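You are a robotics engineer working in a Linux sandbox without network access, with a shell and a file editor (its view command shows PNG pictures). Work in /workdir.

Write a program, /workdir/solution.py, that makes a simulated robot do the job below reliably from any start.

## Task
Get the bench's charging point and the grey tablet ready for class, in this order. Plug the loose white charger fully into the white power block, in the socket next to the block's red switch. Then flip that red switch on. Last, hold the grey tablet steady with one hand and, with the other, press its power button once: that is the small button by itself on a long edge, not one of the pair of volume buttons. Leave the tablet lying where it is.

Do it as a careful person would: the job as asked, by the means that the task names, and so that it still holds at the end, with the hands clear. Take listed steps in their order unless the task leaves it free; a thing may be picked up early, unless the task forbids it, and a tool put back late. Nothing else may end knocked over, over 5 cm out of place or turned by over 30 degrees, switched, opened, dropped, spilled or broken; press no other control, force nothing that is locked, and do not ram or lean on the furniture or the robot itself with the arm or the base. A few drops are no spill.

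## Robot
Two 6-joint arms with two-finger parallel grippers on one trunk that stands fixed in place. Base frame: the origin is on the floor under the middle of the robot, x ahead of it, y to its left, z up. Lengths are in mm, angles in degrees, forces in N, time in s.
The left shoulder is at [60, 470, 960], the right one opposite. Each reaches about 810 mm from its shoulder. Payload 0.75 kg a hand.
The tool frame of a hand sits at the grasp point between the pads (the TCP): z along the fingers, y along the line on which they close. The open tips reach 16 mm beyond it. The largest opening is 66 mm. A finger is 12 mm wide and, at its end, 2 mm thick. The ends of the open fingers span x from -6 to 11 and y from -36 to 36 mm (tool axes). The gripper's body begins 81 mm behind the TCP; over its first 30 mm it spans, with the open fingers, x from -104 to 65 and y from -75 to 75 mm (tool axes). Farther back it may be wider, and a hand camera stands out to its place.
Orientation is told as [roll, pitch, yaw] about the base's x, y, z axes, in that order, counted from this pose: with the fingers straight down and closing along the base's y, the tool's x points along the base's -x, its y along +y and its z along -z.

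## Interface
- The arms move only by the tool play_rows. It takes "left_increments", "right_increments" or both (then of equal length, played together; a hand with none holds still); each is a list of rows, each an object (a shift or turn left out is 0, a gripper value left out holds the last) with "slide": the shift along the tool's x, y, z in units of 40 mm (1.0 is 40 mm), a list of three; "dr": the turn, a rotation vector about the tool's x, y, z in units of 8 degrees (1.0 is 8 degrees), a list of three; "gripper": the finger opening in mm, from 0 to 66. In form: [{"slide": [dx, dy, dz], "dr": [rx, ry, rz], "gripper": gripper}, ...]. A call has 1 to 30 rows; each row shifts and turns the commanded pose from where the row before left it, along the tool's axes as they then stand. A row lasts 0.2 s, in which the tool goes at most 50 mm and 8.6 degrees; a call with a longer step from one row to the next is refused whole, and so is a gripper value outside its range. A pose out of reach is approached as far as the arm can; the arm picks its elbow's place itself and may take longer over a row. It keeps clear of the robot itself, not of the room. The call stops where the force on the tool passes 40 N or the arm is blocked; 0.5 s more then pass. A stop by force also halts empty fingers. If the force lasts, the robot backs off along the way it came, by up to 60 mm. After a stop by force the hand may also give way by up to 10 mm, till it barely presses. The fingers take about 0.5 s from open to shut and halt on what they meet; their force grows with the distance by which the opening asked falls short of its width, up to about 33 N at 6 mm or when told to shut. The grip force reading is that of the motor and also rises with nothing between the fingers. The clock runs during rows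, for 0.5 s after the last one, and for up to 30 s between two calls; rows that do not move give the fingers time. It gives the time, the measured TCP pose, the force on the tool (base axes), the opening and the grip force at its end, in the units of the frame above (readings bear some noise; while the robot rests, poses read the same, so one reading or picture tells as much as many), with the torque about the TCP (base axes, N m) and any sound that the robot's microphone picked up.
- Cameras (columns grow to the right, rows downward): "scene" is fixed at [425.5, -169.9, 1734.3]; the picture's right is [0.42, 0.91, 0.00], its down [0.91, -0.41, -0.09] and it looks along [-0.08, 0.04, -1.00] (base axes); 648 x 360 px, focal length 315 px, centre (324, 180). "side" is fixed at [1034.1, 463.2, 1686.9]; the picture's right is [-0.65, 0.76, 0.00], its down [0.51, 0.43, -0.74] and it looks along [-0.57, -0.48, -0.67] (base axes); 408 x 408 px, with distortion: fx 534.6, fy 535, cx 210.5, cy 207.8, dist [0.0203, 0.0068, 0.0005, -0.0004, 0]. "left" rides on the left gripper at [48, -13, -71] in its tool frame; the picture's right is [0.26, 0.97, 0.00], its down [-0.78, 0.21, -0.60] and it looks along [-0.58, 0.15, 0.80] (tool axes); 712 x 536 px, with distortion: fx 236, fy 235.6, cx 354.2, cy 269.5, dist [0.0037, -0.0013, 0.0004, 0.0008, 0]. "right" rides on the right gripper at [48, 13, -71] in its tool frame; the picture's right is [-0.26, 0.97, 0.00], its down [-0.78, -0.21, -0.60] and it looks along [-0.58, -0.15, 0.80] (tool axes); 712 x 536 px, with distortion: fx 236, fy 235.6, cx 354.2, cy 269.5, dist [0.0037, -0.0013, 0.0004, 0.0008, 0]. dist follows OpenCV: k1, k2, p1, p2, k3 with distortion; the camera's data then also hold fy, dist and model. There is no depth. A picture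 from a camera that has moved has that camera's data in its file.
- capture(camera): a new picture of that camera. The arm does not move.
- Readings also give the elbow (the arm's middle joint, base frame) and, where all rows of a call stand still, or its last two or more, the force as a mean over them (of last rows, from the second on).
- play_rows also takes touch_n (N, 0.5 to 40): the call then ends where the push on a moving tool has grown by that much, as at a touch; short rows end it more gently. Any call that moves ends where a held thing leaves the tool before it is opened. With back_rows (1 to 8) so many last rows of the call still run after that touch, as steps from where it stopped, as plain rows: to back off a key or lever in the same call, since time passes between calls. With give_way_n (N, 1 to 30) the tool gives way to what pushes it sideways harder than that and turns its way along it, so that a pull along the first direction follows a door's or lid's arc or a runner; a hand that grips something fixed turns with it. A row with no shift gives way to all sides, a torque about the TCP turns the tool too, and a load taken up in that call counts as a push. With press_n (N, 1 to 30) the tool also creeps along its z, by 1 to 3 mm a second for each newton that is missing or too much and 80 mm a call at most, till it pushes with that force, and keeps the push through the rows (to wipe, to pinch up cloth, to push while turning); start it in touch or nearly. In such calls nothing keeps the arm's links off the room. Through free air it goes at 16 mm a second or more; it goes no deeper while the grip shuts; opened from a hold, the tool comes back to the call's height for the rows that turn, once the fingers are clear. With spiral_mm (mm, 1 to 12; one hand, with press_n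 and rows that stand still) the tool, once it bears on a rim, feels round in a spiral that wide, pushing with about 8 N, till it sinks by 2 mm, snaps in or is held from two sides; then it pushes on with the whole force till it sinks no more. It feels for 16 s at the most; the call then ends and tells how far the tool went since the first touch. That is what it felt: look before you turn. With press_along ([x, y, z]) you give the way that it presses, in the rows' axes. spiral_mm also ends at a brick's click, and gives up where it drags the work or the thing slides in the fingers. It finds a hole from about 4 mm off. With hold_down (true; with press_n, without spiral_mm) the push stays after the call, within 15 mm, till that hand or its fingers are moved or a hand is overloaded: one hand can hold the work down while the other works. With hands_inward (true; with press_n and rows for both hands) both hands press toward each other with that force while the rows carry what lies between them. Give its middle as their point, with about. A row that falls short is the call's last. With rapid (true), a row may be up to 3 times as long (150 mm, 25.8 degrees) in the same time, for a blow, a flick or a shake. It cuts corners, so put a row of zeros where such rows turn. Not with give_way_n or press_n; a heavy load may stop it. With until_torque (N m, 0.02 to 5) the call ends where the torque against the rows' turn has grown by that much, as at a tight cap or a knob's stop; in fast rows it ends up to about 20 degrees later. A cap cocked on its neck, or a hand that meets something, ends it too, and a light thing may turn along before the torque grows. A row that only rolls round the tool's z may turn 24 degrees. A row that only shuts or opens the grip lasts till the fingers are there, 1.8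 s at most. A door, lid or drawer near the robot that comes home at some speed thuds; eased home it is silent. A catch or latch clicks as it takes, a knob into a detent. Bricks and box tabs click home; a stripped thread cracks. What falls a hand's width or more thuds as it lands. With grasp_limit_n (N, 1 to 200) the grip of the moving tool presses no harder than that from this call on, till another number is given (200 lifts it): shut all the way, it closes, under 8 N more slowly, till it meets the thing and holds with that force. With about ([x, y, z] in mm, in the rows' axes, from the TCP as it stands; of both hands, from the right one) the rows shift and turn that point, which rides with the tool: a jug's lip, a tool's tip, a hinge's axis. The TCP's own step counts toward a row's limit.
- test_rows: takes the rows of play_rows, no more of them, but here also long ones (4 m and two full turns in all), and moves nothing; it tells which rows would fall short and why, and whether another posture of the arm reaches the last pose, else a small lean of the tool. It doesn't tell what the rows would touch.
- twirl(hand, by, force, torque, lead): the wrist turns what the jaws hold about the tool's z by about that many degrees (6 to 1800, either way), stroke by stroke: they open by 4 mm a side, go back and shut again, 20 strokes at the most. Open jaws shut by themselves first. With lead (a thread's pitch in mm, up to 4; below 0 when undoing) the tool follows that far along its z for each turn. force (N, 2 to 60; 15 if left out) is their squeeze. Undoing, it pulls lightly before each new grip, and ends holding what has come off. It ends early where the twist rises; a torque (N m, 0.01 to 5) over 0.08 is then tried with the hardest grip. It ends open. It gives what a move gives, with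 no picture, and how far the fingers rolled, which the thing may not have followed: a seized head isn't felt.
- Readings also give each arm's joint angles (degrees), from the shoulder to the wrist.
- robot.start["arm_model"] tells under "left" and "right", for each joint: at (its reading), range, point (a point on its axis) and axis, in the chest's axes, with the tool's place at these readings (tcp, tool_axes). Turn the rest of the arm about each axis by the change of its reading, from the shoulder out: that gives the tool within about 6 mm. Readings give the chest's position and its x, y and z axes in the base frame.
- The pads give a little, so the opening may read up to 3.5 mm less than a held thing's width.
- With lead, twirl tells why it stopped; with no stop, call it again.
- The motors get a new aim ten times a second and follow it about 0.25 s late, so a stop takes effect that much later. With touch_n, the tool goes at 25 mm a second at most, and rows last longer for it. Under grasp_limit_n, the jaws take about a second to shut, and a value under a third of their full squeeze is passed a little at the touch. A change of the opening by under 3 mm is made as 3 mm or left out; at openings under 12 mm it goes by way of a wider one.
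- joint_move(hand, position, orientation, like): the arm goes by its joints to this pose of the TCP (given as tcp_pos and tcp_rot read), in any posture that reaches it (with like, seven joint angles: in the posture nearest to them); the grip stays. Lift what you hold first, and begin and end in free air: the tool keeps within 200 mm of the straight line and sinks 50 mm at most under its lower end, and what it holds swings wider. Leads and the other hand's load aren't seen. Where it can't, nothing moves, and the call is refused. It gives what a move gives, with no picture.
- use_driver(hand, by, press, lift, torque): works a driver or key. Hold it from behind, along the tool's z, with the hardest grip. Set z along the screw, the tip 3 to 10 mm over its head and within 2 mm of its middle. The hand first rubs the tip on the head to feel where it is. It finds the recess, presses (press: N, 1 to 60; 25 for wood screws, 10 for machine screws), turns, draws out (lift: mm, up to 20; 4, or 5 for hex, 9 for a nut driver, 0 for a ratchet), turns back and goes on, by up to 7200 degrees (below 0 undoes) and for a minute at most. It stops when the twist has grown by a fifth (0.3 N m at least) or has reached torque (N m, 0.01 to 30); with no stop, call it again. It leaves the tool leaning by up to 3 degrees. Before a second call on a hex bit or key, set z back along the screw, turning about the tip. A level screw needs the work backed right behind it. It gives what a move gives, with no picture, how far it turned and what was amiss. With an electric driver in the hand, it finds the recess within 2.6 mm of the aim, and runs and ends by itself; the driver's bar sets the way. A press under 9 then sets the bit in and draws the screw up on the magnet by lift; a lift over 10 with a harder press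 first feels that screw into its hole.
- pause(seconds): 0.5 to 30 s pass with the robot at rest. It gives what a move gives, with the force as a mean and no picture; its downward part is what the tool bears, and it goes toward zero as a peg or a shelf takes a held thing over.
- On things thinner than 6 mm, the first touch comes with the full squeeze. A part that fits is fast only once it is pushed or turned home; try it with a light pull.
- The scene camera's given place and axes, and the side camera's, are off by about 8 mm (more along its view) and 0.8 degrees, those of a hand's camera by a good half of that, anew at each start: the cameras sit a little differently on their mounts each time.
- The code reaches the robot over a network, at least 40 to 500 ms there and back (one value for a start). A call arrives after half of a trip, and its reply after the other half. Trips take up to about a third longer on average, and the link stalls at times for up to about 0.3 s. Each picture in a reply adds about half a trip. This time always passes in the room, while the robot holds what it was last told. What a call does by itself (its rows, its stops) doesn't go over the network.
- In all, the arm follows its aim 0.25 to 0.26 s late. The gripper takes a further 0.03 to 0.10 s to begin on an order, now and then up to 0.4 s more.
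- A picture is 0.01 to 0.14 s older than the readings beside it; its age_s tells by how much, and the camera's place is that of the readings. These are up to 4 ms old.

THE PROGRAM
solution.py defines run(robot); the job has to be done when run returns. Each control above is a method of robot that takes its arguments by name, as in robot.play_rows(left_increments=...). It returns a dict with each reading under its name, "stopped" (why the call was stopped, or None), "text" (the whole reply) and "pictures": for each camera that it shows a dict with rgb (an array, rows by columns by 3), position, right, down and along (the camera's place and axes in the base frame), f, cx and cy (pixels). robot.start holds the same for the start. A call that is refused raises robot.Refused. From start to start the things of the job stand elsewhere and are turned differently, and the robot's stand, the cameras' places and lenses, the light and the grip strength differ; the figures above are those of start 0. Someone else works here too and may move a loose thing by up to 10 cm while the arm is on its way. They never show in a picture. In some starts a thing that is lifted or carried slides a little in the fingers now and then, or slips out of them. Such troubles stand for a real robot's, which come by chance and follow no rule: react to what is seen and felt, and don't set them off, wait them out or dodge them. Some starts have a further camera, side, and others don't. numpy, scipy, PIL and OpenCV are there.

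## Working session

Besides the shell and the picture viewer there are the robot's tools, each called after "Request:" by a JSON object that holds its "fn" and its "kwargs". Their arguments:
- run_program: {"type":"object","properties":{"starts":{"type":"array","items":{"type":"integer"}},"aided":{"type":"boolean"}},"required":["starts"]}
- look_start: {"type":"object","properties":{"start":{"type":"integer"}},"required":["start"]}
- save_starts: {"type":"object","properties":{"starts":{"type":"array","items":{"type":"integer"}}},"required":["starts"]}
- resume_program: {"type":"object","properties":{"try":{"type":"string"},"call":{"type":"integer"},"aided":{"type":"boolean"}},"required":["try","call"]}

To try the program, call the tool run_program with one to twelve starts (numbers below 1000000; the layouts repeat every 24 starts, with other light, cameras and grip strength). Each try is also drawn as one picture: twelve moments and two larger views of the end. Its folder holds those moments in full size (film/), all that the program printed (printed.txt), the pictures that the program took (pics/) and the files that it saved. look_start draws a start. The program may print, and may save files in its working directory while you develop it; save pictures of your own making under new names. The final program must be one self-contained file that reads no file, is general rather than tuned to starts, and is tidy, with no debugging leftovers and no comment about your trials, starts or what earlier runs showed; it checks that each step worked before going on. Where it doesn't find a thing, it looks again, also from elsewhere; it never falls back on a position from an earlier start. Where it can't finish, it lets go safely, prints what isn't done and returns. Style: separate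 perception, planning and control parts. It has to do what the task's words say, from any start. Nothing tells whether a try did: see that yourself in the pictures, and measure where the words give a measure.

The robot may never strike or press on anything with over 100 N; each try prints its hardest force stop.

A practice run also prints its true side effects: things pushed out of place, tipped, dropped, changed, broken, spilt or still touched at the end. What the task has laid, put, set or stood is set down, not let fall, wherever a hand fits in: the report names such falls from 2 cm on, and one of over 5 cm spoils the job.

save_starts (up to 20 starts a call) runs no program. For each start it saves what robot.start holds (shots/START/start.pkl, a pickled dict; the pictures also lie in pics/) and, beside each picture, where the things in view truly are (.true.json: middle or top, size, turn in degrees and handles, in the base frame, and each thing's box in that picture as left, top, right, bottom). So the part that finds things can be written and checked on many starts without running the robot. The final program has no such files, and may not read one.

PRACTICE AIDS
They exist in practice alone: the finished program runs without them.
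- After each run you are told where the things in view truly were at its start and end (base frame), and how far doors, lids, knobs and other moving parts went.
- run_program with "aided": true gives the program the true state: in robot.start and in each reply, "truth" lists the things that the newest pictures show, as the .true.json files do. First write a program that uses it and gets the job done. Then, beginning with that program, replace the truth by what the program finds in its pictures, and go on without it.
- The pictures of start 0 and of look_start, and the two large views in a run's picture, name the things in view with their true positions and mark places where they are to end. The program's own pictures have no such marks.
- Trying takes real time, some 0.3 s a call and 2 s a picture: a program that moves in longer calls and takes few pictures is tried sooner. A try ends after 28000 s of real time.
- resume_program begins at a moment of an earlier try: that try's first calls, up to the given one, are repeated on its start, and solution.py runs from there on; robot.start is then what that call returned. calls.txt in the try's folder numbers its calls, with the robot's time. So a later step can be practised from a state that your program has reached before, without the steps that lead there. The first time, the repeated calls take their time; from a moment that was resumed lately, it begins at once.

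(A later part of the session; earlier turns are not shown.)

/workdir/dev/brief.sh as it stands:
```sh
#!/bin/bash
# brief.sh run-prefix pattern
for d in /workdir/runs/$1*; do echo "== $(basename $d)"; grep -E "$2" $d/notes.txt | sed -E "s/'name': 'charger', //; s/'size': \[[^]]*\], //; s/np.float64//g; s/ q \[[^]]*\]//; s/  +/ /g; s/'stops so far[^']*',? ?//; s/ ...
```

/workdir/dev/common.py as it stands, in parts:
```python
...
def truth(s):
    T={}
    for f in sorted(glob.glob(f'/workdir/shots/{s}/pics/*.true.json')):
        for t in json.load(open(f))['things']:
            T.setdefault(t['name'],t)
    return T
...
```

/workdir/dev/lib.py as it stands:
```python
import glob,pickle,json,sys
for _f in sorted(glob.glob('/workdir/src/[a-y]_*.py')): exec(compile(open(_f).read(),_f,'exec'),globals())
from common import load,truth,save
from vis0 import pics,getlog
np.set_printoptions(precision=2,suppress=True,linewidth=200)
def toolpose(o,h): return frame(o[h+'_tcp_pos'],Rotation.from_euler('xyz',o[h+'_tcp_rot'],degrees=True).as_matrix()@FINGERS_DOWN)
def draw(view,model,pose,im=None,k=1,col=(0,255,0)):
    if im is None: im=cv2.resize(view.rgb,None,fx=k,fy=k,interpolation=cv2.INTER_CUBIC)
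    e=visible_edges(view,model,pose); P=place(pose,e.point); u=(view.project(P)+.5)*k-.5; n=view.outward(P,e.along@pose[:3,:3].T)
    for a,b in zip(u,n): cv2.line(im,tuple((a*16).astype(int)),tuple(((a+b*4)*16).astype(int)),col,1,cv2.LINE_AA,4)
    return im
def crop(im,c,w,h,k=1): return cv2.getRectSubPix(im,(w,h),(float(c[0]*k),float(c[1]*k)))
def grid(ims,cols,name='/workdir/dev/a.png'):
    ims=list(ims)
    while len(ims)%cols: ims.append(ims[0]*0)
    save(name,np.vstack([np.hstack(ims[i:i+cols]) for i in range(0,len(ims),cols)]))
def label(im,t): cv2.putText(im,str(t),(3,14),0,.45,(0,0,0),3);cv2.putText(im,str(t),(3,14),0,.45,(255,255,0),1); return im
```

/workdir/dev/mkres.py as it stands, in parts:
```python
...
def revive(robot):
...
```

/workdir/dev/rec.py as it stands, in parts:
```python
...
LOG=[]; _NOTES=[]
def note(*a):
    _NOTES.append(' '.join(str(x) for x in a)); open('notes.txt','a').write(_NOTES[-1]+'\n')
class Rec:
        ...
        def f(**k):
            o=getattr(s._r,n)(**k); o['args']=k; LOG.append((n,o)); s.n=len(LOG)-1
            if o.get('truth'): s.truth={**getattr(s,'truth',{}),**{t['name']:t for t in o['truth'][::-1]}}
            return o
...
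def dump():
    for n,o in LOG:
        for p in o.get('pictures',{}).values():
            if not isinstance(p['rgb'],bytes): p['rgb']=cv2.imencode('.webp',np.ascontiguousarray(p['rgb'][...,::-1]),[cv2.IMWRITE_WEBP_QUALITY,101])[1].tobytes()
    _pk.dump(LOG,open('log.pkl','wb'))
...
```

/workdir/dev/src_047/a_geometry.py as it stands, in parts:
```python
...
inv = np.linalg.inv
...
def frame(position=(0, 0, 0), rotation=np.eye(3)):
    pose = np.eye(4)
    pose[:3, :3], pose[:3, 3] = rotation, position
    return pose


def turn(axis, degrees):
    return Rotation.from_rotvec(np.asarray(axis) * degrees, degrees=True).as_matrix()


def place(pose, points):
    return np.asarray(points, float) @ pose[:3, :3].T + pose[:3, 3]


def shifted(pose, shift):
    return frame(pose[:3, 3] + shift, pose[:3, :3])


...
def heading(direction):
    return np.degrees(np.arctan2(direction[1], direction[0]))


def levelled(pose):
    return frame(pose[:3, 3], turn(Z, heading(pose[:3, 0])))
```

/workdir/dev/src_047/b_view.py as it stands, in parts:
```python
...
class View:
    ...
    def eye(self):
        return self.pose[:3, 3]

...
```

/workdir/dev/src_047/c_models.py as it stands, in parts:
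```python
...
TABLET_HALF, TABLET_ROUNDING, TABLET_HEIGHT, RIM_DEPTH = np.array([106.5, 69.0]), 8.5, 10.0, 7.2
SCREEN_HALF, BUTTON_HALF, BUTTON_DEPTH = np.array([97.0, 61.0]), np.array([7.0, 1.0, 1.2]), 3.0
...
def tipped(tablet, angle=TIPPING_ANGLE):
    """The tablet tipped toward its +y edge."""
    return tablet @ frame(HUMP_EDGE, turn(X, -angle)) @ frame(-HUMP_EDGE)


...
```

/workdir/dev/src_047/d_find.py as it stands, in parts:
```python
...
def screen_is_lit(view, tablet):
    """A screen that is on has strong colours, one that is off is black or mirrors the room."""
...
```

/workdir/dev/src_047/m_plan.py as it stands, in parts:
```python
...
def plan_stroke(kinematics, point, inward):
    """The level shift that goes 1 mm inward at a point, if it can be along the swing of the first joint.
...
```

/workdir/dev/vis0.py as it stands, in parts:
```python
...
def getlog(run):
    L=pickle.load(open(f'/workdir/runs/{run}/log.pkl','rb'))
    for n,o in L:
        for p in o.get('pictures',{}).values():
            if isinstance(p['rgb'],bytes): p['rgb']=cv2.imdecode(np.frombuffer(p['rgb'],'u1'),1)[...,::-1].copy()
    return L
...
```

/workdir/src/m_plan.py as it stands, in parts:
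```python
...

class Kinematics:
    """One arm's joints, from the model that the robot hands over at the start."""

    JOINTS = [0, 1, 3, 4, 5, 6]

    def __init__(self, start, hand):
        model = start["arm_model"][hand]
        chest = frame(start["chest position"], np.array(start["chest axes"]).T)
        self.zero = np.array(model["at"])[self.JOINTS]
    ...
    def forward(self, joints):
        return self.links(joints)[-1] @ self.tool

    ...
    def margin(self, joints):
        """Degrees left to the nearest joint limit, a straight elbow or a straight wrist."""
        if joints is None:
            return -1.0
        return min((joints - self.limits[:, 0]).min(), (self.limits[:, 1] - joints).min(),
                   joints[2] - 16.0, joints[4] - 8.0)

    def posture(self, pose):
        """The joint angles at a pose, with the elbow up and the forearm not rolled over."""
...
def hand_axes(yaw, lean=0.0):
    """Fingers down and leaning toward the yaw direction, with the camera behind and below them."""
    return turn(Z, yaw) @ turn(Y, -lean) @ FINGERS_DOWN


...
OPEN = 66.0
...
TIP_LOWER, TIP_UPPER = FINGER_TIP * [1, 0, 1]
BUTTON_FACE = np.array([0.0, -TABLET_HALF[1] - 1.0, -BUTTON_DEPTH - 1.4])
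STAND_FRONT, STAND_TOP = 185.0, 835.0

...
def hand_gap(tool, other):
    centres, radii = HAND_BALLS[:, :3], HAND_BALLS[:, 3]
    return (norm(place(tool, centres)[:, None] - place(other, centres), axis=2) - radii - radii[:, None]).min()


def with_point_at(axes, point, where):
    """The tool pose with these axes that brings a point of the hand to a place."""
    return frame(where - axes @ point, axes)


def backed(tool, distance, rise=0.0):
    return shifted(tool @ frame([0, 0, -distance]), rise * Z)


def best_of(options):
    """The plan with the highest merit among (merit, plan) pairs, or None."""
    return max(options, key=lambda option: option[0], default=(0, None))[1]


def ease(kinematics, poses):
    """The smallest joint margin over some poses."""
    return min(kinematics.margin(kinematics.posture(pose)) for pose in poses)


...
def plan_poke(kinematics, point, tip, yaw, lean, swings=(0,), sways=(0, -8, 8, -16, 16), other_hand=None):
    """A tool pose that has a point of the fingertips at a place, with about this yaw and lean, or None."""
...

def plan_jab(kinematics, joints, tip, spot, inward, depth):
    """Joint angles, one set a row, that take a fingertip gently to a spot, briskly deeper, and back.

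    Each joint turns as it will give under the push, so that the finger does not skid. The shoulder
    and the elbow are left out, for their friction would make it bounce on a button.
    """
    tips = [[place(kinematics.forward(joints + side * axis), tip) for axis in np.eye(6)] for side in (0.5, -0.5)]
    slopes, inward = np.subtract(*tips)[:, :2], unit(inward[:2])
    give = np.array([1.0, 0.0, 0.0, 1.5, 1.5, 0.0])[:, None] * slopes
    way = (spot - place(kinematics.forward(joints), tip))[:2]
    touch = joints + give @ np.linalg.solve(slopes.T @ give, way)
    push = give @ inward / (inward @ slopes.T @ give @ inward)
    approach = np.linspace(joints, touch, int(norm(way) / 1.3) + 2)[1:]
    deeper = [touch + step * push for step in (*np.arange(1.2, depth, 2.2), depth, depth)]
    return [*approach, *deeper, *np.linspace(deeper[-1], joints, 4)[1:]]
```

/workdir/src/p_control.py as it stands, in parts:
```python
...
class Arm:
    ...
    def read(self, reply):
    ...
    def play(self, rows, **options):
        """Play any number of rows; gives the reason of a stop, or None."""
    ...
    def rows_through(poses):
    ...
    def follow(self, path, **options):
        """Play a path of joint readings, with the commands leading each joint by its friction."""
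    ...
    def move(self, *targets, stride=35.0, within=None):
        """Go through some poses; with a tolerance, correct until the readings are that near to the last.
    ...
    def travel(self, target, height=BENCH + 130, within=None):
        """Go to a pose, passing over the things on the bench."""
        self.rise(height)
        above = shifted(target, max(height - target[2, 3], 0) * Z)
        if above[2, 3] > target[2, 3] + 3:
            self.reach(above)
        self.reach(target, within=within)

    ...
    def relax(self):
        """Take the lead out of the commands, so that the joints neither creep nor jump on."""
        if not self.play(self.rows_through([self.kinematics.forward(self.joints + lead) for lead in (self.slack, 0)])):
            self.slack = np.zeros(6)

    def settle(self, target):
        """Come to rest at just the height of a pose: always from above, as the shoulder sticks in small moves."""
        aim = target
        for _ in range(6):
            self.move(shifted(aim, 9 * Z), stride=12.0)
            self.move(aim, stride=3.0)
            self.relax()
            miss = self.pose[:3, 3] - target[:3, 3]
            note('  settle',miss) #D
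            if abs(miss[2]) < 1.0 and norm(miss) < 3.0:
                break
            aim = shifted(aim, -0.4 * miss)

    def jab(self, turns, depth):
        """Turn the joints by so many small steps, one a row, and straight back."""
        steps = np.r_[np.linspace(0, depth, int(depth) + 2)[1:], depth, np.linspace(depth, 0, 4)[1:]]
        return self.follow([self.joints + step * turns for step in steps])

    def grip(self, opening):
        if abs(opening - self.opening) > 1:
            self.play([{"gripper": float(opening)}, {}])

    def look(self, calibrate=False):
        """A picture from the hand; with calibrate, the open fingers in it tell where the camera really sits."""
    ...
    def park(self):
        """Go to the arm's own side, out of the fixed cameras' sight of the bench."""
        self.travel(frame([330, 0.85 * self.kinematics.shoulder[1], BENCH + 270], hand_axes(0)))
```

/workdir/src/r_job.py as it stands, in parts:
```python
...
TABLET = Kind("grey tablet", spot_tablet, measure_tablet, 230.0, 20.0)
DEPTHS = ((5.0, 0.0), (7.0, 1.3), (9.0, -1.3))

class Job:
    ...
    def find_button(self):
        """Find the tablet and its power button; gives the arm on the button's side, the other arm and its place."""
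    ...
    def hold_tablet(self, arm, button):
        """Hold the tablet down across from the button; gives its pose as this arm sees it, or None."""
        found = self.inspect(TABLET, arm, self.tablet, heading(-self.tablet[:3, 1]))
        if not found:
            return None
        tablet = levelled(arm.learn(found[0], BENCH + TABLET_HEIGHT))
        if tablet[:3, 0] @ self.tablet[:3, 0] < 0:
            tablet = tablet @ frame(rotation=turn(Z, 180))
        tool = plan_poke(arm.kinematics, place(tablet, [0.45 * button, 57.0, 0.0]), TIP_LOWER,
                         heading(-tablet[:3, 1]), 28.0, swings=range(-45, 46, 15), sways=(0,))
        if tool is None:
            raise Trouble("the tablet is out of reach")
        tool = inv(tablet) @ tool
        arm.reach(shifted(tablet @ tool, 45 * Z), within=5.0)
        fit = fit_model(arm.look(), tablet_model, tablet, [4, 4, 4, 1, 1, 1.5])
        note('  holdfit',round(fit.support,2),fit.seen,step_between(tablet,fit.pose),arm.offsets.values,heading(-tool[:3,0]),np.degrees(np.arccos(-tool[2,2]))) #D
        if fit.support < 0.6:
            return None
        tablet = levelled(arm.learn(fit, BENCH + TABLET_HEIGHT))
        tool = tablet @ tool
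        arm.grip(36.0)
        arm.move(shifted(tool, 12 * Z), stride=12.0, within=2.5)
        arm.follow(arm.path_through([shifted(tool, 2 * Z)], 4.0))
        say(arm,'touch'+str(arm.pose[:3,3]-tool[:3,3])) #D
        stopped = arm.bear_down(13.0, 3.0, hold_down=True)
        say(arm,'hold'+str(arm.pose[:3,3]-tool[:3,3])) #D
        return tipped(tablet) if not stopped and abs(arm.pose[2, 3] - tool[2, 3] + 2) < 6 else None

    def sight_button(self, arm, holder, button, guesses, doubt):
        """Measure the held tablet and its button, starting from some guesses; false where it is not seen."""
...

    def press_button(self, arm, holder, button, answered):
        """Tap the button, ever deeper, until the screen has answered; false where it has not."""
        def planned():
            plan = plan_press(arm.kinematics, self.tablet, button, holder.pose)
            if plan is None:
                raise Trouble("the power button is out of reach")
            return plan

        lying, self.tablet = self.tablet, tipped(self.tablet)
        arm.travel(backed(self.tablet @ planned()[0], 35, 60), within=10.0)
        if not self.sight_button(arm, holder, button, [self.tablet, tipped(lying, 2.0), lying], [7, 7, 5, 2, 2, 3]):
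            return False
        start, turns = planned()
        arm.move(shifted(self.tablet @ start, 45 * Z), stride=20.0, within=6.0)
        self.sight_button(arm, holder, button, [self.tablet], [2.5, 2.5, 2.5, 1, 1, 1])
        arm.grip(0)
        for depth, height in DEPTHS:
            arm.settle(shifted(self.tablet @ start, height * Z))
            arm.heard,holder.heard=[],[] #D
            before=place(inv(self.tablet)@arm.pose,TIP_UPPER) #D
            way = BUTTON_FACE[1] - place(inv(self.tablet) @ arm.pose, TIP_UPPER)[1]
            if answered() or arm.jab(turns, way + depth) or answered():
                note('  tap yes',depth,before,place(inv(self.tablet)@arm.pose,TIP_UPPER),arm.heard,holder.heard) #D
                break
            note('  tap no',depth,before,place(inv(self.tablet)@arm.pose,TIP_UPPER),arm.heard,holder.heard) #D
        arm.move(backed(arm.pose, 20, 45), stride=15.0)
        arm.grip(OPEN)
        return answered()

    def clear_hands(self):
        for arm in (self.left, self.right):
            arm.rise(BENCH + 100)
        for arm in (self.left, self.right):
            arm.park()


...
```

```bash
cd /workdir; cat > dev/e27.py <<'E'
def run(robot):
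    robot=Rec(robot); job=revive(robot); robot.capture(camera='scene')
    t=[t for t in LOG[-1][1]['truth'] if t['name']=='tablet' and t['centre'][1]<300][0]; job.tablet=frame([*t['centre'][:2],715.])
    job.left.offsets.doubt*=5; job.left.mount_support=0.55
    try:
        for rnd in range(ROUNDS):
            arm,holder,button=job.find_button(); lit=screen_is_lit(arm.look(),job.tablet); lying=job.tablet
            arm.park(); held=job.hold_tablet(holder,button); job.tablet=tipped(lying)
            spot=lambda z,y=0: place(job.tablet,[button,-70.5-y,z])
            pose=lambda z: with_point_at(hand_axes(heading(job.tablet[:3,1])+SWING,LEAN),TIP_UPPER,spot(z,6)+3*job.tablet[:3,0])
            for r in range(3):
                arm.travel(backed(pose(-6),35,60),within=10.); arm.grip(OPEN)
                job.sight_button(arm,holder,button,[job.tablet],[7,7,5,2,2,3])
                arm.move(pose(40),stride=20.,within=6.); job.sight_button(arm,holder,button,[job.tablet],[2.5,2.5,2.5,1,1,1]); arm.grip(0)
                for name in np.roll(list(PROFILES),r+rnd):
                    for k in range(8):
                        arm.move(pose(8),stride=12.); arm.move(pose(-5.2),stride=4.); arm.relax()
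                        before=place(inv(job.tablet)@arm.pose,TIP_UPPER)
                        if abs(before[2]+4.6)<1.2: break
                    off=arm.offsets.values; q=arm.joints.copy()
                    p=plan_jab(arm.kinematics,q+off,TIP_UPPER,spot(-4.6),job.tablet[:3,1],1.1); touch=p[-6]-off; push=(p[-4]-p[-6])/1.1
                    out=[]
                    for steps in PROFILES[name]:
                        arm.heard,holder.heard=[],[]
                        arm.follow([touch+s*push if s>=-2 else (q if s<-90 else touch-2*push+(q-touch+2*push)*(-2-s)/4) for s in steps])
                        now=screen_is_lit(holder.look(),held); out.append('%s%d'%('T' if now!=lit else '-',len(arm.heard+holder.heard))); lit=now
                        out.append(place(inv(job.tablet)@arm.pose,TIP_UPPER).round(1))
                    note('TAP',name,k,before.round(1),*out)
                arm.move(backed(arm.pose,20,45),stride=15.)
            t=robot.truth.get('tablet',{}); note('RESULT',t.get('centre'),t.get('yaw'))
            job.clear_hands()
    except Trouble as t: print('TROUBLE',t)
    finally: dump()
SWING,LEAN,ROUNDS=-20,24,2
PROFILES={'slowin':[[-5,-4,-3,*np.arange(-2,5.1,.3)],[2,-2,-99]],
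 'fast':[[-2,1.5,5],[2,-2,-99]],
 'deep':[[-5,-4,-3,-2,-1,0,1,2,4,6,8,10,12],[8,4,0,-99]],
 'slowout':[[-5,-4,-3,-2,-1,0,1,2,3,4,5],[*np.arange(4.7,-2,-.3),-99]]}
E
cd dev; python3 mkres.py 047_start109 106 e27.py
```

```text
(no output)
```

Request:
{"fn": "resume_program", "kwargs": {"try": "047_start109", "call": 106, "aided": true}}

```text
start 109: the program ran to its end; ended at 650 s after 363 calls; force stops 0; side effects: none; picture: runs/055_start109/film.png
truly, at the start (base frame, mm): charger middle [331.0, -30.0, 736.0], turned 69.0 degrees; desk socket middle [577.0, -235.0, 746.0], turned -90.0 degrees; power block switch middle [497.0, -230.0, 748.0], turned to -12.0 degrees (shut -12.0, open 12.0); tablet middle [290.0, 120.0, 710.0], turned 90.0 degrees; grey tablet power button middle [368.0, 52.0, 712.0], slid to -0.0 (shut 0.0, open 0.0); charging plug middle [415.0, 101.0, 708.0], turned 0.0 degrees; charging lead middle [465.0, -73.0, 710.0]; spray bottle trigger middle [730.0, 63.0, 930.0], turned to -0.0 degrees (shut 0.0, open 20.0); spray bottle middle [730.0, 100.0, 840.0], turned 90.0 degrees
truly, at the end (base frame, mm): charger middle [577.0, -235.0, 771.0], turned -90.0 degrees; desk socket middle [577.0, -235.0, 746.0], turned -90.0 degrees; power block switch middle [497.0, -230.0, 748.0], turned to 11.9 degrees (shut -12.0, open 12.0); tablet middle [304.0, 119.0, 711.0], turned 97.0 degrees; tablet middle [460.0, 615.0, 710.0], turned 176.0 degrees; charging plug middle [416.0, 100.0, 708.0], turned -1.0 degrees; highlighter middle [671.0, 315.0, 713.0], turned 95.0 degrees; pen middle [680.0, 375.0, 710.0], turned -4.0 degrees
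truly, parts that move: power block switch turns from -12 (shut) to 12 (open) degrees: -12 at the start, -12 to 11.9 on the way, 11.9 at the end; grey tablet power button slides from 0 (shut) to 0 (open) mm: -0 at the start, -0 to 0.3 on the way, -0 at the end; spray bottle trigger turns from 0 (shut) to 20 (open) degrees: -0 at the start, -0 to -0 on the way, -0 at the end; grey tablet volume down button slides from 0 (shut) to 0 (open) mm: -0 at the start, -0 to -0 on the way, -0 at the end; grey tablet volume up button slides from 0 (shut) to 0 (open) mm: -0 at the start, -0 to -0 on the way, -0 at the end
```

```bash
cd /workdir; dev/brief.sh 055 'SCAN|TAP|RESULT|TROUBLE' 150 | sort -s -k2,2
```

```text
== 055_start109
RESULT [299.0, 119.0, 713.0] 94.0
RESULT [304.0, 118.0, 713.0] 96.0
TAP deep 3 [ 82.3 -75.4 -4.3] T1 [ 78.1 -68.1 -1.3] -0 [ 71.1 -68.7 -3.4]
TAP deep 2 [ 81.9 -75.9 -4.2] T1 [ 78.7 -69.2 -1.7] -0 [ 70.8 -69.1 -4.8]
TAP deep 0 [ 82.3 -75.2 -3.6] -0 [ 82.3 -69.3 -1.6] -0 [ 71.7 -67.7 -2.9]
TAP deep 1 [ 82. -76.9 -4.4] T1 [ 78. -69.6 -2.6] -0 [ 70.5 -69.4 -4.1]
TAP deep 0 [ 81.9 -75.3 -4.9] T1 [ 81.4 -70.7 -4. ] -0 [ 74.3 -70.4 -5.7]
TAP deep 2 [ 79.2 -75.2 -3.8] T0 [ 79.3 -69.7 -1.8] T1 [ 68.4 -69. -4.5]
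TAP fast 2 [ 82. -78.3 -4. ] -0 [ 79.6 -68.3 0.5] -0 [ 77.5 -74.5 -3. ]
TAP fast 5 [ 80.8 -76.4 -4. ] -0 [ 79.9 -70.4 -1. ] -0 [ 76.1 -73.5 -4.1]
TAP fast 0 [ 82.4 -75.9 -4.5] -0 [ 76.5 -68. -2.1] -0 [ 79. -73. -4.2]
TAP fast 0 [ 79.6 -75.9 -4.8] T1 [ 79.2 -70.1 -2.1] -0 [ 74.8 -73.4 -5.7]
TAP fast 1 [ 80.7 -77.3 -4.2] T1 [ 79.8 -70.2 -1.4] -0 [ 74.5 -74. -3.6]
TAP fast 2 [ 80.7 -76.3 -4.3] -0 [ 80.3 -70.7 -1.8] T0 [ 75. -73.5 -4.3]
TAP slowin 0 [ 84.3 -73.7 -3.5] T1 [ 81.7 -70.1 -2.3] -1 [ 78.6 -70.2 -2.9]
TAP slowin 0 [ 81.6 -75.8 -3.8] -0 [ 78.9 -70.2 -1.8] -0 [ 76.9 -73.4 -3.6]
TAP slowin 1 [ 82. -76.7 -3.4] -0 [ 76.9 -67.7 -1.2] -0 [ 78.6 -75. -3.9]
TAP slowin 0 [ 80. -76.5 -4.2] -0 [ 80.7 -70.3 -1.3] -0 [ 75.7 -72.4 -3.3]
TAP slowin 1 [ 80.5 -76.8 -3.8] -0 [ 78.8 -70.2 -0.9] -0 [ 74.9 -73.6 -3.3]
TAP slowin 6 [ 79.9 -76.8 -3.7] -0 [ 77.5 -69.4 -1.6] -0 [ 75.8 -74.9 -3.8]
TAP slowout 0 [ 80.6 -77.2 -4. ] -0 [ 74.8 -64. 2.3] -0 [ 79.3 -77.1 -4.2]
TAP slowout 0 [ 81.1 -74.9 -5.4] T1 [ 81.4 -70.9 -4. ] -0 [ 72.1 -71.6 -6.4]
TAP slowout 1 [ 81.5 -76.1 -4.5] -0 [ 75.5 -67.6 -1.6] -0 [ 77.9 -75.2 -5.3]
TAP slowout 0 [ 82. -76.5 -5.7] T1 [ 80.8 -70.7 -3.3] -0 [ 74.5 -74.3 -7.3]
TAP slowout 3 [ 81. -76.7 -4. ] T1 [ 77.5 -70.3 -2. ] -0 [ 75.6 -73.1 -3.3]
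TAP slowout 2 [ 81.3 -76.1 -3.5] -0 [ 80.4 -67.6 0.6] -0 [ 77.6 -72.1 -1.5]
```

```bash
cd /workdir/dev; cat > t45.py <<'E'
from show import *
st=getlog('047_start106')[0][1]
K=Kinematics(st,'right'); KL=Kinematics(st,'left')
def axes(kind,lean,sway):
    base=hand_axes(90)
    if kind=='side+': base=hand_axes(0)
    if kind=='side-': base=hand_axes(180)
    if kind=='back': base=hand_axes(-90)
    return turn(X,lean)@turn(Y,-sway)@base
for c in ((340,170),(340,120),(290,120),(290,70)):
    tab=frame([*c,715.]); p=place(tipped(tab),[78.5,-70,-7])
    print(c)
    for kind,lean in (('front',14),('side+',18)):
        out=[]
        for sway in (0,15,25,35,45):
            t=with_point_at(axes(kind,lean,sway),TIP_UPPER,p); q=K.posture(t)
            hold=plan_poke(KL,place(tab,[35,57,0.]),TIP_LOWER,-90,28.,swings=range(-45,46,15),sways=(0,),other_hand=t)
            out.append('%5.1f/%s'%(K.margin(q),'none' if hold is None else '%.0f/%.0f/%.0f'%(hand_gap(t,hold),heading(-hold[:3,0]),np.degrees(np.arccos(-hold[2,2])))))
        print('   ',kind,*out,q.round() if q is not None else None, t[:3,2])
E
python3 t45.py; python3 - <<'E'
import cv2
im=cv2.imread('/workdir/runs/055_start109/pics/'+sorted(f for f in __import__('os').listdir('/workdir/runs/055_start109/pics') if f.endswith('left.png'))[6])
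cv2.imwrite('/workdir/dev/a.png',cv2.resize(im[100:380,150:560],None,fx=3,fy=3,interpolation=cv2.INTER_CUBIC))
E
```

```text
(340, 170)
    front  -1.0/33/-90/40  -5.9/24/-90/40  -0.3/23/-90/40   0.6/27/-90/40  -1.1/27/-90/36 [ 69.  71.  46. -55.  47.  18.] [ 0.71  0.17 -0.69]
    side+  -1.0/36/-90/28  -0.4/28/-90/28   2.7/27/-90/28   2.8/30/-90/28   0.6/37/-90/28 [ 69.  69.  50. -59.  43. 115.] [ 0.71  0.22 -0.67]
(340, 120)
    front   1.2/33/-90/40   9.4/24/-90/40  11.3/23/-90/40  11.1/27/-90/40   9.0/27/-90/36 [ 67.  61.  68. -66.  40.  32.] [ 0.71  0.17 -0.69]
    side+   4.6/36/-90/28  11.4/28/-90/28  12.8/27/-90/28  12.2/30/-90/28   9.9/37/-90/28 [ 67.  60.  71. -71.  36. 130.] [ 0.71  0.22 -0.67]
(290, 120)
    front   9.8/33/-90/40  14.7/24/-90/40  15.5/23/-90/40  14.5/27/-90/40  11.9/27/-90/36 [ 72.  58.  75. -68.  42.  40.] [ 0.71  0.17 -0.69]
    side+  12.0/36/-90/28  16.3/28/-90/28  16.8/27/-90/28  15.5/30/-90/28  12.6/37/-90/28 [ 72.  57.  77. -74.  39. 137.] [ 0.71  0.22 -0.67]
(290, 70)
    front  18.1/33/-90/40  21.7/24/-90/40  18.3/23/-90/40  21.1/27/-90/40  18.3/27/-90/36 [ 70.  52.  90. -79.  38.  52.] [ 0.71  0.17 -0.69]
    side+  19.5/36/-90/28  15.7/28/-90/28  12.8/27/-90/28  18.4/30/-90/28  18.6/37/-90/28 [ 70.  51.  92. -86.  36. 151.] [ 0.71  0.22 -0.67]
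```

View /workdir/dev/a.png

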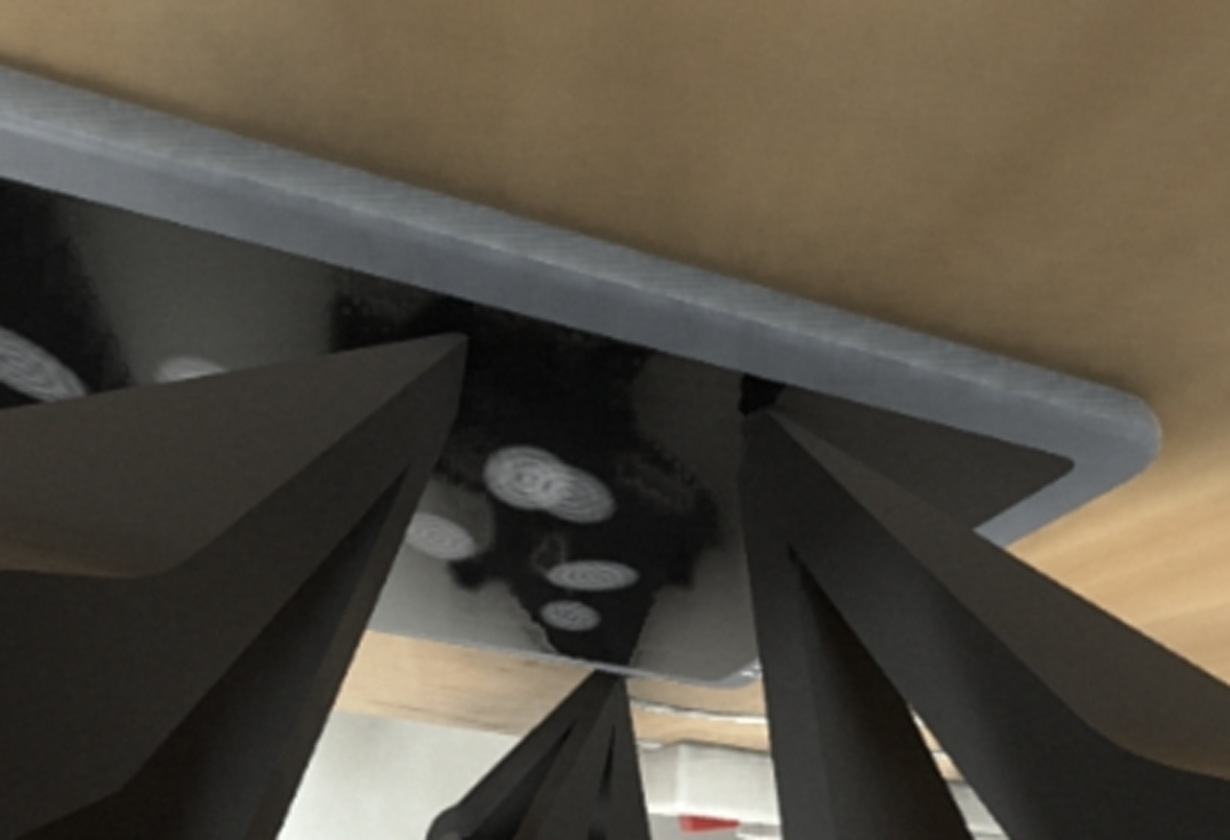

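```bash
cd /workdir; python3 - <<'E'
p='src/r_job.py'; s=open(p).read()
s=s.replace("heading(-tablet[:3, 1]), 28.0, swings","heading(-tablet[:3, 1]), HOLD_LEAN, swings").replace("DEPTHS = (","HOLD_LEAN = 28.0\nDEPTHS = (")
open(p,'w').write(s)
E
cat > dev/e28.py <<'E'
def run(robot):
    global HOLD_LEAN
    robot=Rec(robot); job=revive(robot); robot.capture(camera='scene'); HOLD_LEAN=42.
    t=[t for t in LOG[-1][1]['truth'] if t['name']=='tablet' and t['centre'][1]<300][0]; job.tablet=frame([*t['centre'][:2],715.])
    job.left.offsets.doubt*=5; job.left.mount_support=0.55
    try:
        for group in SCAN:
            arm,holder,button=job.find_button(); lit=screen_is_lit(arm.look(),job.tablet); lying=job.tablet
            arm.park(); held=job.hold_tablet(holder,button); job.tablet=tipped(lying)
            spot=lambda z,y=0: place(job.tablet,[button,-70.5-y,z])
            for yaw,lean,sway in group:
                pose=lambda z: with_point_at(levelled(job.tablet)[:3,:3]@turn(X,lean)@turn(Y,-sway)@hand_axes(yaw),TIP_UPPER,spot(z,5)+7*job.tablet[:3,0])
                view=lambda z: with_point_at(hand_axes(heading(job.tablet[:3,1]),24),TIP_UPPER,spot(z,5)+7*job.tablet[:3,0])
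                note('SCAN',yaw,lean,sway,arm.kinematics.posture(pose(-8)),hand_gap(pose(-8),holder.pose))
                arm.travel(backed(view(-6),35,60),within=10.); arm.grip(OPEN)
                job.sight_button(arm,holder,button,[job.tablet],[7,7,5,2,2,3])
                arm.move(view(40),stride=20.,within=6.); job.sight_button(arm,holder,button,[job.tablet],[2.5,2.5,2.5,1,1,1]); arm.grip(0)
                for z in HEIGHTS:
                    arm.move(pose(z+12),stride=12.); arm.move(pose(z),stride=4.); arm.relax()
                    arm.heard,holder.heard=[],[]; before=place(inv(job.tablet)@arm.pose,TIP_UPPER)
                    off=arm.offsets.values
                    arm.follow([q-off for q in plan_jab(arm.kinematics,arm.joints+off,TIP_UPPER,spot(z),job.tablet[:3,1],DEPTH)])
                    now=screen_is_lit(holder.look(),held)
                    note('TAP',before.round(1),round(place(inv(job.tablet)@arm.pose,TIP_UPPER)[2],1),now!=lit,len(arm.heard+holder.heard)); lit=now
                arm.move(backed(arm.pose,20,45),stride=15.)
            t=robot.truth.get('tablet',{}); note('RESULT',t.get('centre'),t.get('yaw'))
            job.clear_hands()
    except Trouble as t: print('TROUBLE',t)
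    finally: dump()
SCAN=[[(90,19,0),(90,14,0)],[(90,9,0),(90,14,20)]]; HEIGHTS=(-9,-12,-10,-13,-11,-8); DEPTH=5.5
E
cd dev; python3 mkres.py 047_start109 106 e28.py
```

```text
(no output)
```

Request:
{"fn": "resume_program", "kwargs": {"try": "047_start109", "call": 106, "aided": true}}

```text
start 109: the program ran to its end; ended at 465 s after 202 calls; force stops 0; side effects: none; picture: runs/056_start109/film.png
truly, at the start (base frame, mm): charger middle [331.0, -30.0, 736.0], turned 69.0 degrees; desk socket middle [577.0, -235.0, 746.0], turned -90.0 degrees; power block switch middle [497.0, -230.0, 748.0], turned to -12.0 degrees (shut -12.0, open 12.0); tablet middle [290.0, 120.0, 710.0], turned 90.0 degrees; grey tablet power button middle [368.0, 52.0, 712.0], slid to -0.0 (shut 0.0, open 0.0); charging plug middle [415.0, 101.0, 708.0], turned 0.0 degrees; charging lead middle [465.0, -73.0, 710.0]; spray bottle trigger middle [730.0, 63.0, 930.0], turned to -0.0 degrees (shut 0.0, open 20.0); spray bottle middle [730.0, 100.0, 840.0], turned 90.0 degrees
truly, at the end (base frame, mm): charger middle [577.0, -235.0, 771.0], turned -90.0 degrees; desk socket middle [577.0, -235.0, 746.0], turned -90.0 degrees; power block switch middle [497.0, -230.0, 748.0], turned to 11.9 degrees (shut -12.0, open 12.0); tablet middle [297.0, 121.0, 710.0], turned 92.0 degrees; tablet middle [460.0, 615.0, 710.0], turned 176.0 degrees; charging plug middle [415.0, 101.0, 708.0], turned 0.0 degrees; highlighter middle [671.0, 315.0, 713.0], turned 95.0 degrees; pen middle [680.0, 375.0, 710.0], turned -4.0 degrees
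truly, parts that move: power block switch turns from -12 (shut) to 12 (open) degrees: -12 at the start, -12 to 11.9 on the way, 11.9 at the end; grey tablet power button slides from 0 (shut) to 0 (open) mm: -0 at the start, -0 to -0 on the way, -0 at the end; spray bottle trigger turns from 0 (shut) to 20 (open) degrees: -0 at the start, -0 to -0 on the way, -0 at the end; grey tablet volume down button slides from 0 (shut) to 0 (open) mm: -0 at the start, -0 to -0 on the way, -0 at the end; grey tablet volume up button slides from 0 (shut) to 0 (open) mm: -0 at the start, -0 to -0 on the way, -0 at the end
```

```bash
cd /workdir; dev/brief.sh 056 'SCAN|TAP|RESULT|TROUBLE' 150
```

```text
== 056_start109
SCAN 90 19 0 [ 55.06 57.41 63.24 15.15 44.53 -43.87] 60.67668772636296
TAP [ 87. -72.4 -7.7] -7.1 False 0
TAP [ 85.3 -74.5 -10.5] -11.3 False 0
TAP [ 86.8 -73.8 -7.1] -6.0 False 0
TAP [ 85.5 -75.9 -11.4] -10.3 False 0
TAP [ 86.4 -73.7 -6. ] -5.4 False 0
TAP [ 84.1 -76.1 -8.1] -9.2 False 0
SCAN 90 14 0 [ 56.14 59.73 56.97 9.48 51.84 -37.69] 50.79854694581502
TAP [ 86.4 -71.4 -8.1] -7.2 False 0
TAP [ 86.2 -73.8 -8.9] -9.0 True 1
TAP [ 82.7 -75.7 -8.6] -9.4 False 0
TAP [ 86.4 -73.1 -8.6] -9.0 True 2
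TAP [ 85.4 -73.7 -7.2] -8.9 False 0
TAP [ 86.3 -74.7 -3.8] -4.5 True 1
RESULT [294.0, 119.0, 713.0] 90.0
SCAN 90 9 0 [ 56.62 64.3 46.65 5.67 61.71 -36.4 ] 43.99331968772833
TAP [ 86.9 -73.4 -7.5] -5.7 True 1
TAP [ 88.2 -73.4 -6.9] -7.1 True 1
TAP [ 87.9 -72.9 -4.4] -4.8 True 1
TAP [ 87.2 -74.3 -10.2] -10.2 True 1
TAP [ 90.4 -71.2 -2.6] 1.4 False 0
TAP [ 87.3 -75.2 -6.1] -8.4 True 1
SCAN 90 14 20 [ 62.75 54.31 70.81 -20.97 35.52 -8.53] 44.94801124289005
TAP [ 85.6 -76.2 -12.4] -11.9 False 0
TAP [ 86.9 -75. -8.1] -9.2 False 0
TAP [ 86.2 -73.9 -7. ] -8.8 False 0
TAP [ 86. -74.2 -9.7] -10.9 False 0
TAP [ 85.2 -76.5 -10.5] -11.4 True 0
TAP [ 85.6 -74.8 -5.4] -6.0 True 1
RESULT [297.0, 119.0, 713.0] 90.0
```

```bash
cd /workdir; python3 - <<'E'
p='src/m_plan.py'; s=open(p).read()
i=s.index('def plan_jab')
s=s[:i]+'''def plan_stroke(kinematics, tool, inward):
    """The joints' turns that take the fingertips 1 mm inward, and the way that these then go.

    The wrist turns about as it will give under the push, so that the fingers do not skid. The shoulder
    and the elbow are left out, for their friction would make them bounce on a button.
    """
    joints = kinematics.posture(tool)
    tips = [[place(kinematics.forward(joints + side * axis), TIP_UPPER) for axis in np.eye(6)] for side in (0.5, -0.5)]
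    slopes = np.subtract(*tips)
    turns = np.array([1.0, 0.0, 0.0, GIVE, GIVE, 0.0]) * (slopes @ inward)
    turns /= turns @ slopes @ inward
    return turns, turns @ slopes


def plan_press(kinematics, tablet, button, other_hand=None):
    """How to press a button on the tablet's -y edge with the shut fingers, or None.

    Where the reach allows, their narrow side stands parallel to the edge; then their height matters little.
    """
    for lean in range(UPRIGHT, 45, 3):
        spot = np.array([button, -TABLET_HALF[1] - 1.5, -6.0 if lean < 11 else AIM])
        options = []
        for sway in range(0, 41, 8):
            axes = levelled(tablet)[:3, :3] @ turn(X, lean) @ turn(Y, -sway) @ hand_axes(90)
            tool = with_point_at(axes, TIP_UPPER, place(tablet, spot))
            margin = ease(kinematics, [tool, backed(tool, 0, 60)])
            if margin > 4 and (other_hand is None or hand_gap(tool, other_hand) > 12):
                options.append((min(margin, 9) - 0.1 * sway, tool))
        tool = best_of(options)
        if tool is not None:
            turns, way = plan_stroke(kinematics, tool, tablet[:3, 1])
            note('  presser',lean,tool[:3,2],other_hand is not None and hand_gap(tool,other_hand),way,turns,kinematics.posture(tool)) #D
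            return Press(inv(tablet) @ tool, turns, way @ tablet[:3, :3], 1.8 if lean < 11 else 0.8)
    return None
'''
s=s.replace("BUTTON_FACE = np.array([0.0, -TABLET_HALF[1] - 1.0, -BUTTON_DEPTH - 1.4])\n","")
s=s.replace('''class Kinematics:''','''GIVE, AIM, UPRIGHT = 0.7, -4.5, 7
# A press has the tool's pose at the button and its way for each mm inward (both in the tablet's axes),
# the joints' turns for each mm, and how far its height may be off.
Press = namedtuple("Press", "tool turns way leeway")


class Kinematics:''',1)
open(p,'w').write(s)
p='src/p_control.py'; s=open(p).read()
i=s.index('    def settle'); j=s.index('    def grip')
s=s[:i]+'''    def jab(self, turns, steps):
        """Turn the relaxed joints by these multiples of some angles, one a row."""
        return self.play(self.rows_through([self.kinematics.forward(self.joints + step * turns) for step in (0, *steps)]))

'''+s[j:]
open(p,'w').write(s)
p='src/r_job.py'; s=open(p).read()
i=s.index('    def press_button'); j=s.index('    def clear_hands')
s=s[:i]+'''    def line_up(self, arm, press, height):
        """Bring the fingertips to rest where their stroke will meet the button; gives its length, or None.

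        They always come from above, as the shoulder sticks in small moves.
        """
        allowance = np.zeros(3)
        for _ in range(10):
            start = self.tablet @ shifted(press.tool, allowance + height * Z - 5 * press.way)
            arm.move(shifted(start, 12 * Z), stride=12.0)
            arm.move(start, stride=4.0)
            arm.relax()
            off = place(inv(self.tablet) @ arm.pose, TIP_UPPER) - place(press.tool, TIP_UPPER) - height * Z
            miss = off - off[1] * press.way
            note('  line',off,miss) #D
            if abs(miss[2]) < press.leeway and abs(miss[0]) < 3.0 and off[1] < -2:
                return -off[1]
            allowance -= 0.25 * (off + 5 * press.way)
        return None

    def press_button(self, arm, holder, button, answered):
        """Tap the button until the screen has answered; false where it has not."""
        return False

'''+s[j:]
open(p,'w').write(s)
E
cat > dev/e29.py <<'E'
def run(robot):
    global HOLD_LEAN
    robot=Rec(robot); job=revive(robot); robot.capture(camera='scene'); HOLD_LEAN=40.
    t=[t for t in LOG[-1][1]['truth'] if t['name']=='tablet' and t['centre'][1]<300][0]; job.tablet=frame([*t['centre'][:2],715.])
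    job.left.offsets.doubt*=5; job.left.mount_support=0.55
    try:
        for rnd in range(2):
            arm,holder,button=job.find_button(); lit=screen_is_lit(arm.look(),job.tablet); lying=job.tablet
            arm.park(); held=job.hold_tablet(holder,button); job.tablet=tipped(lying)
            for r in range(3):
                press=plan_press(arm.kinematics,job.tablet,button,holder.pose)
                view=lambda z: with_point_at(hand_axes(heading(job.tablet[:3,1])-10,24),TIP_UPPER,place(job.tablet,[button+5,-76,z]))
                arm.travel(backed(view(-6),35,60),within=10.); arm.grip(OPEN)
                job.sight_button(arm,holder,button,[job.tablet],[7,7,5,2,2,3])
                arm.move(view(40),stride=20.,within=6.); job.sight_button(arm,holder,button,[job.tablet],[2.5,2.5,2.5,1,1,1]); arm.grip(0)
                press=plan_press(arm.kinematics,job.tablet,button,holder.pose)
                for k in range(6 if r<2 else 4):
                    gap=job.line_up(arm,press,0.)
                    if gap is None: note('TAP none'); continue
                    arm.heard,holder.heard=[],[]; before=place(inv(job.tablet)@arm.pose,TIP_UPPER)-gap*-press.way
                    steps=[*np.linspace(0,gap+1,int(gap/1.1)+2)[1:],*(gap+np.array(PROFILES[k%2])),gap+2,0,-1]
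                    arm.jab(press.turns,steps)
                    now=screen_is_lit(holder.look(),held)
                    note('TAP',k%2,'lit' if lit else 'dark',before.round(1),round(place(inv(job.tablet)@arm.pose,TIP_UPPER)[2],1),now!=lit,len(arm.heard+holder.heard)); lit=now
                arm.move(backed(arm.pose,20,45),stride=15.)
            t=robot.truth.get('tablet',{}); note('RESULT',t.get('centre'),t.get('yaw'))
            job.clear_hands()
    except Trouble as t: print('TROUBLE',t)
    finally: dump()
PROFILES=[[2,3,4,5,6,7,7],[2.8,5,7,7]]
E
cd dev; python3 mkres.py 047_start109 106 e29.py
```

```text
(no output)
```

Request:
{"fn": "resume_program", "kwargs": {"try": "047_start109", "call": 106, "aided": true}}

```text
start 109: the program ran to its end; ended at 773 s after 464 calls; force stops 0; side effects: none; picture: runs/057_start109/film.png
truly, at the start (base frame, mm): charger middle [331.0, -30.0, 736.0], turned 69.0 degrees; desk socket middle [577.0, -235.0, 746.0], turned -90.0 degrees; power block switch middle [497.0, -230.0, 748.0], turned to -12.0 degrees (shut -12.0, open 12.0); tablet middle [290.0, 120.0, 710.0], turned 90.0 degrees; grey tablet power button middle [368.0, 52.0, 712.0], slid to -0.0 (shut 0.0, open 0.0); charging plug middle [415.0, 101.0, 708.0], turned 0.0 degrees; charging lead middle [465.0, -73.0, 710.0]; spray bottle trigger middle [730.0, 63.0, 930.0], turned to -0.0 degrees (shut 0.0, open 20.0); spray bottle middle [730.0, 100.0, 840.0], turned 90.0 degrees
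truly, at the end (base frame, mm): charger middle [577.0, -235.0, 771.0], turned -90.0 degrees; desk socket middle [577.0, -235.0, 746.0], turned -90.0 degrees; power block switch middle [497.0, -230.0, 748.0], turned to 11.9 degrees (shut -12.0, open 12.0); tablet middle [298.0, 122.0, 710.0], turned 93.0 degrees; tablet middle [460.0, 615.0, 710.0], turned 176.0 degrees; charging plug middle [415.0, 101.0, 708.0], turned 0.0 degrees; highlighter middle [671.0, 315.0, 713.0], turned 95.0 degrees; pen middle [680.0, 375.0, 710.0], turned -4.0 degrees
truly, parts that move: power block switch turns from -12 (shut) to 12 (open) degrees: -12 at the start, -12 to 11.9 on the way, 11.9 at the end; grey tablet power button slides from 0 (shut) to 0 (open) mm: -0 at the start, -0 to 0.1 on the way, -0 at the end; spray bottle trigger turns from 0 (shut) to 20 (open) degrees: -0 at the start, -0 to -0 on the way, -0 at the end; grey tablet volume down button slides from 0 (shut) to 0 (open) mm: -0 at the start, -0 to -0 on the way, -0 at the end; grey tablet volume up button slides from 0 (shut) to 0 (open) mm: -0 at the start, -0 to -0 on the way, -0 at the end
```

```bash
cd /workdir; dev/brief.sh 057 'presser|TAP|RESULT|TROUBLE' 150 | awk '!/presser/ || !s++'; grep -c line runs/057*/notes.txt
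```

```text
== 057_start109
 presser 7 [ 0.14 0.12 -0.98] 20.038471502358746 [-1.28 1.02 0.04] [ 0.14 -0. -0. 0.03 -0.06 -0. ] [ 60.91 61.56 52.41 -4.48 56.19 -25.96]
TAP 0 dark [ 80. -70.5 -4.6] -7.5 True 1
TAP 1 lit [ 78.4 -70.5 -4.6] -5.7 True 1
TAP 0 dark [ 76.4 -70.5 -6.4] -8.4 False 0
TAP 1 dark [ 78.7 -70.5 -4.5] -4.9 True 1
TAP 0 lit [ 78.9 -70.5 -6.3] -6.4 True 0
TAP 1 dark [ 78.7 -70.5 -4.5] -5.9 True 1
TAP 0 lit [ 79.4 -70.5 -6.5] -8.2 False 0
TAP 1 lit [ 75.9 -70.5 -4.8] -6.7 True 1
TAP 0 dark [ 77.7 -70.5 -7.1] -7.9 True 0
TAP 1 lit [ 76.2 -70.5 -5.5] -7.0 True 1
TAP 0 dark [ 77. -70.5 -4.5] -5.7 True 1
TAP 1 lit [ 80.1 -70.5 -4.9] -6.1 True 1
TAP 0 dark [ 80.7 -70.5 -5.3] -7.8 True 1
TAP 1 lit [ 76.5 -70.5 -6.8] -8.8 False 0
TAP 0 lit [ 77.4 -70.5 -6.2] -6.3 True 1
TAP 1 dark [ 80.5 -70.5 -6.1] -8.9 True 1
RESULT [293.0, 119.0, 713.0] 88.0
TAP 0 lit [ 76.8 -70.5 -4.6] -4.9 True 1
TAP 1 dark [ 77.2 -70.5 -6.1] -7.2 True 1
TAP 0 lit [ 80.1 -70.5 -7. ] -7.0 False 0
TAP 1 lit [ 80.4 -70.5 -4.7] -6.0 True 1
TAP 0 dark [ 78.1 -70.5 -5.4] -5.8 True 1
TAP 1 lit [ 80.2 -70.5 -4.3] -4.8 True 1
TAP 0 dark [ 79.9 -70.5 -6.4] -9.3 False 0
TAP 1 dark [ 78.7 -70.5 -5.9] -7.7 True 0
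TAP 0 lit [ 80. -70.5 -5.9] -8.0 True 1
TAP 1 dark [ 79.9 -70.5 -4.6] -4.6 True 1
TAP 0 lit [ 78.8 -70.5 -6.9] -5.9 True 1
TAP 1 dark [ 76.1 -70.5 -6.3] -7.8 True 0
TAP 0 lit [ 79.4 -70.5 -4.9] -6.7 False 1
TAP 1 lit [ 79.2 -70.5 -5.2] -5.4 False 1
TAP 0 lit [ 77.8 -70.5 -5.5] -6.6 True 1
TAP 1 dark [ 76.9 -70.5 -6.8] -7.9 True 1
RESULT [297.0, 120.0, 713.0] 90.0
100
```

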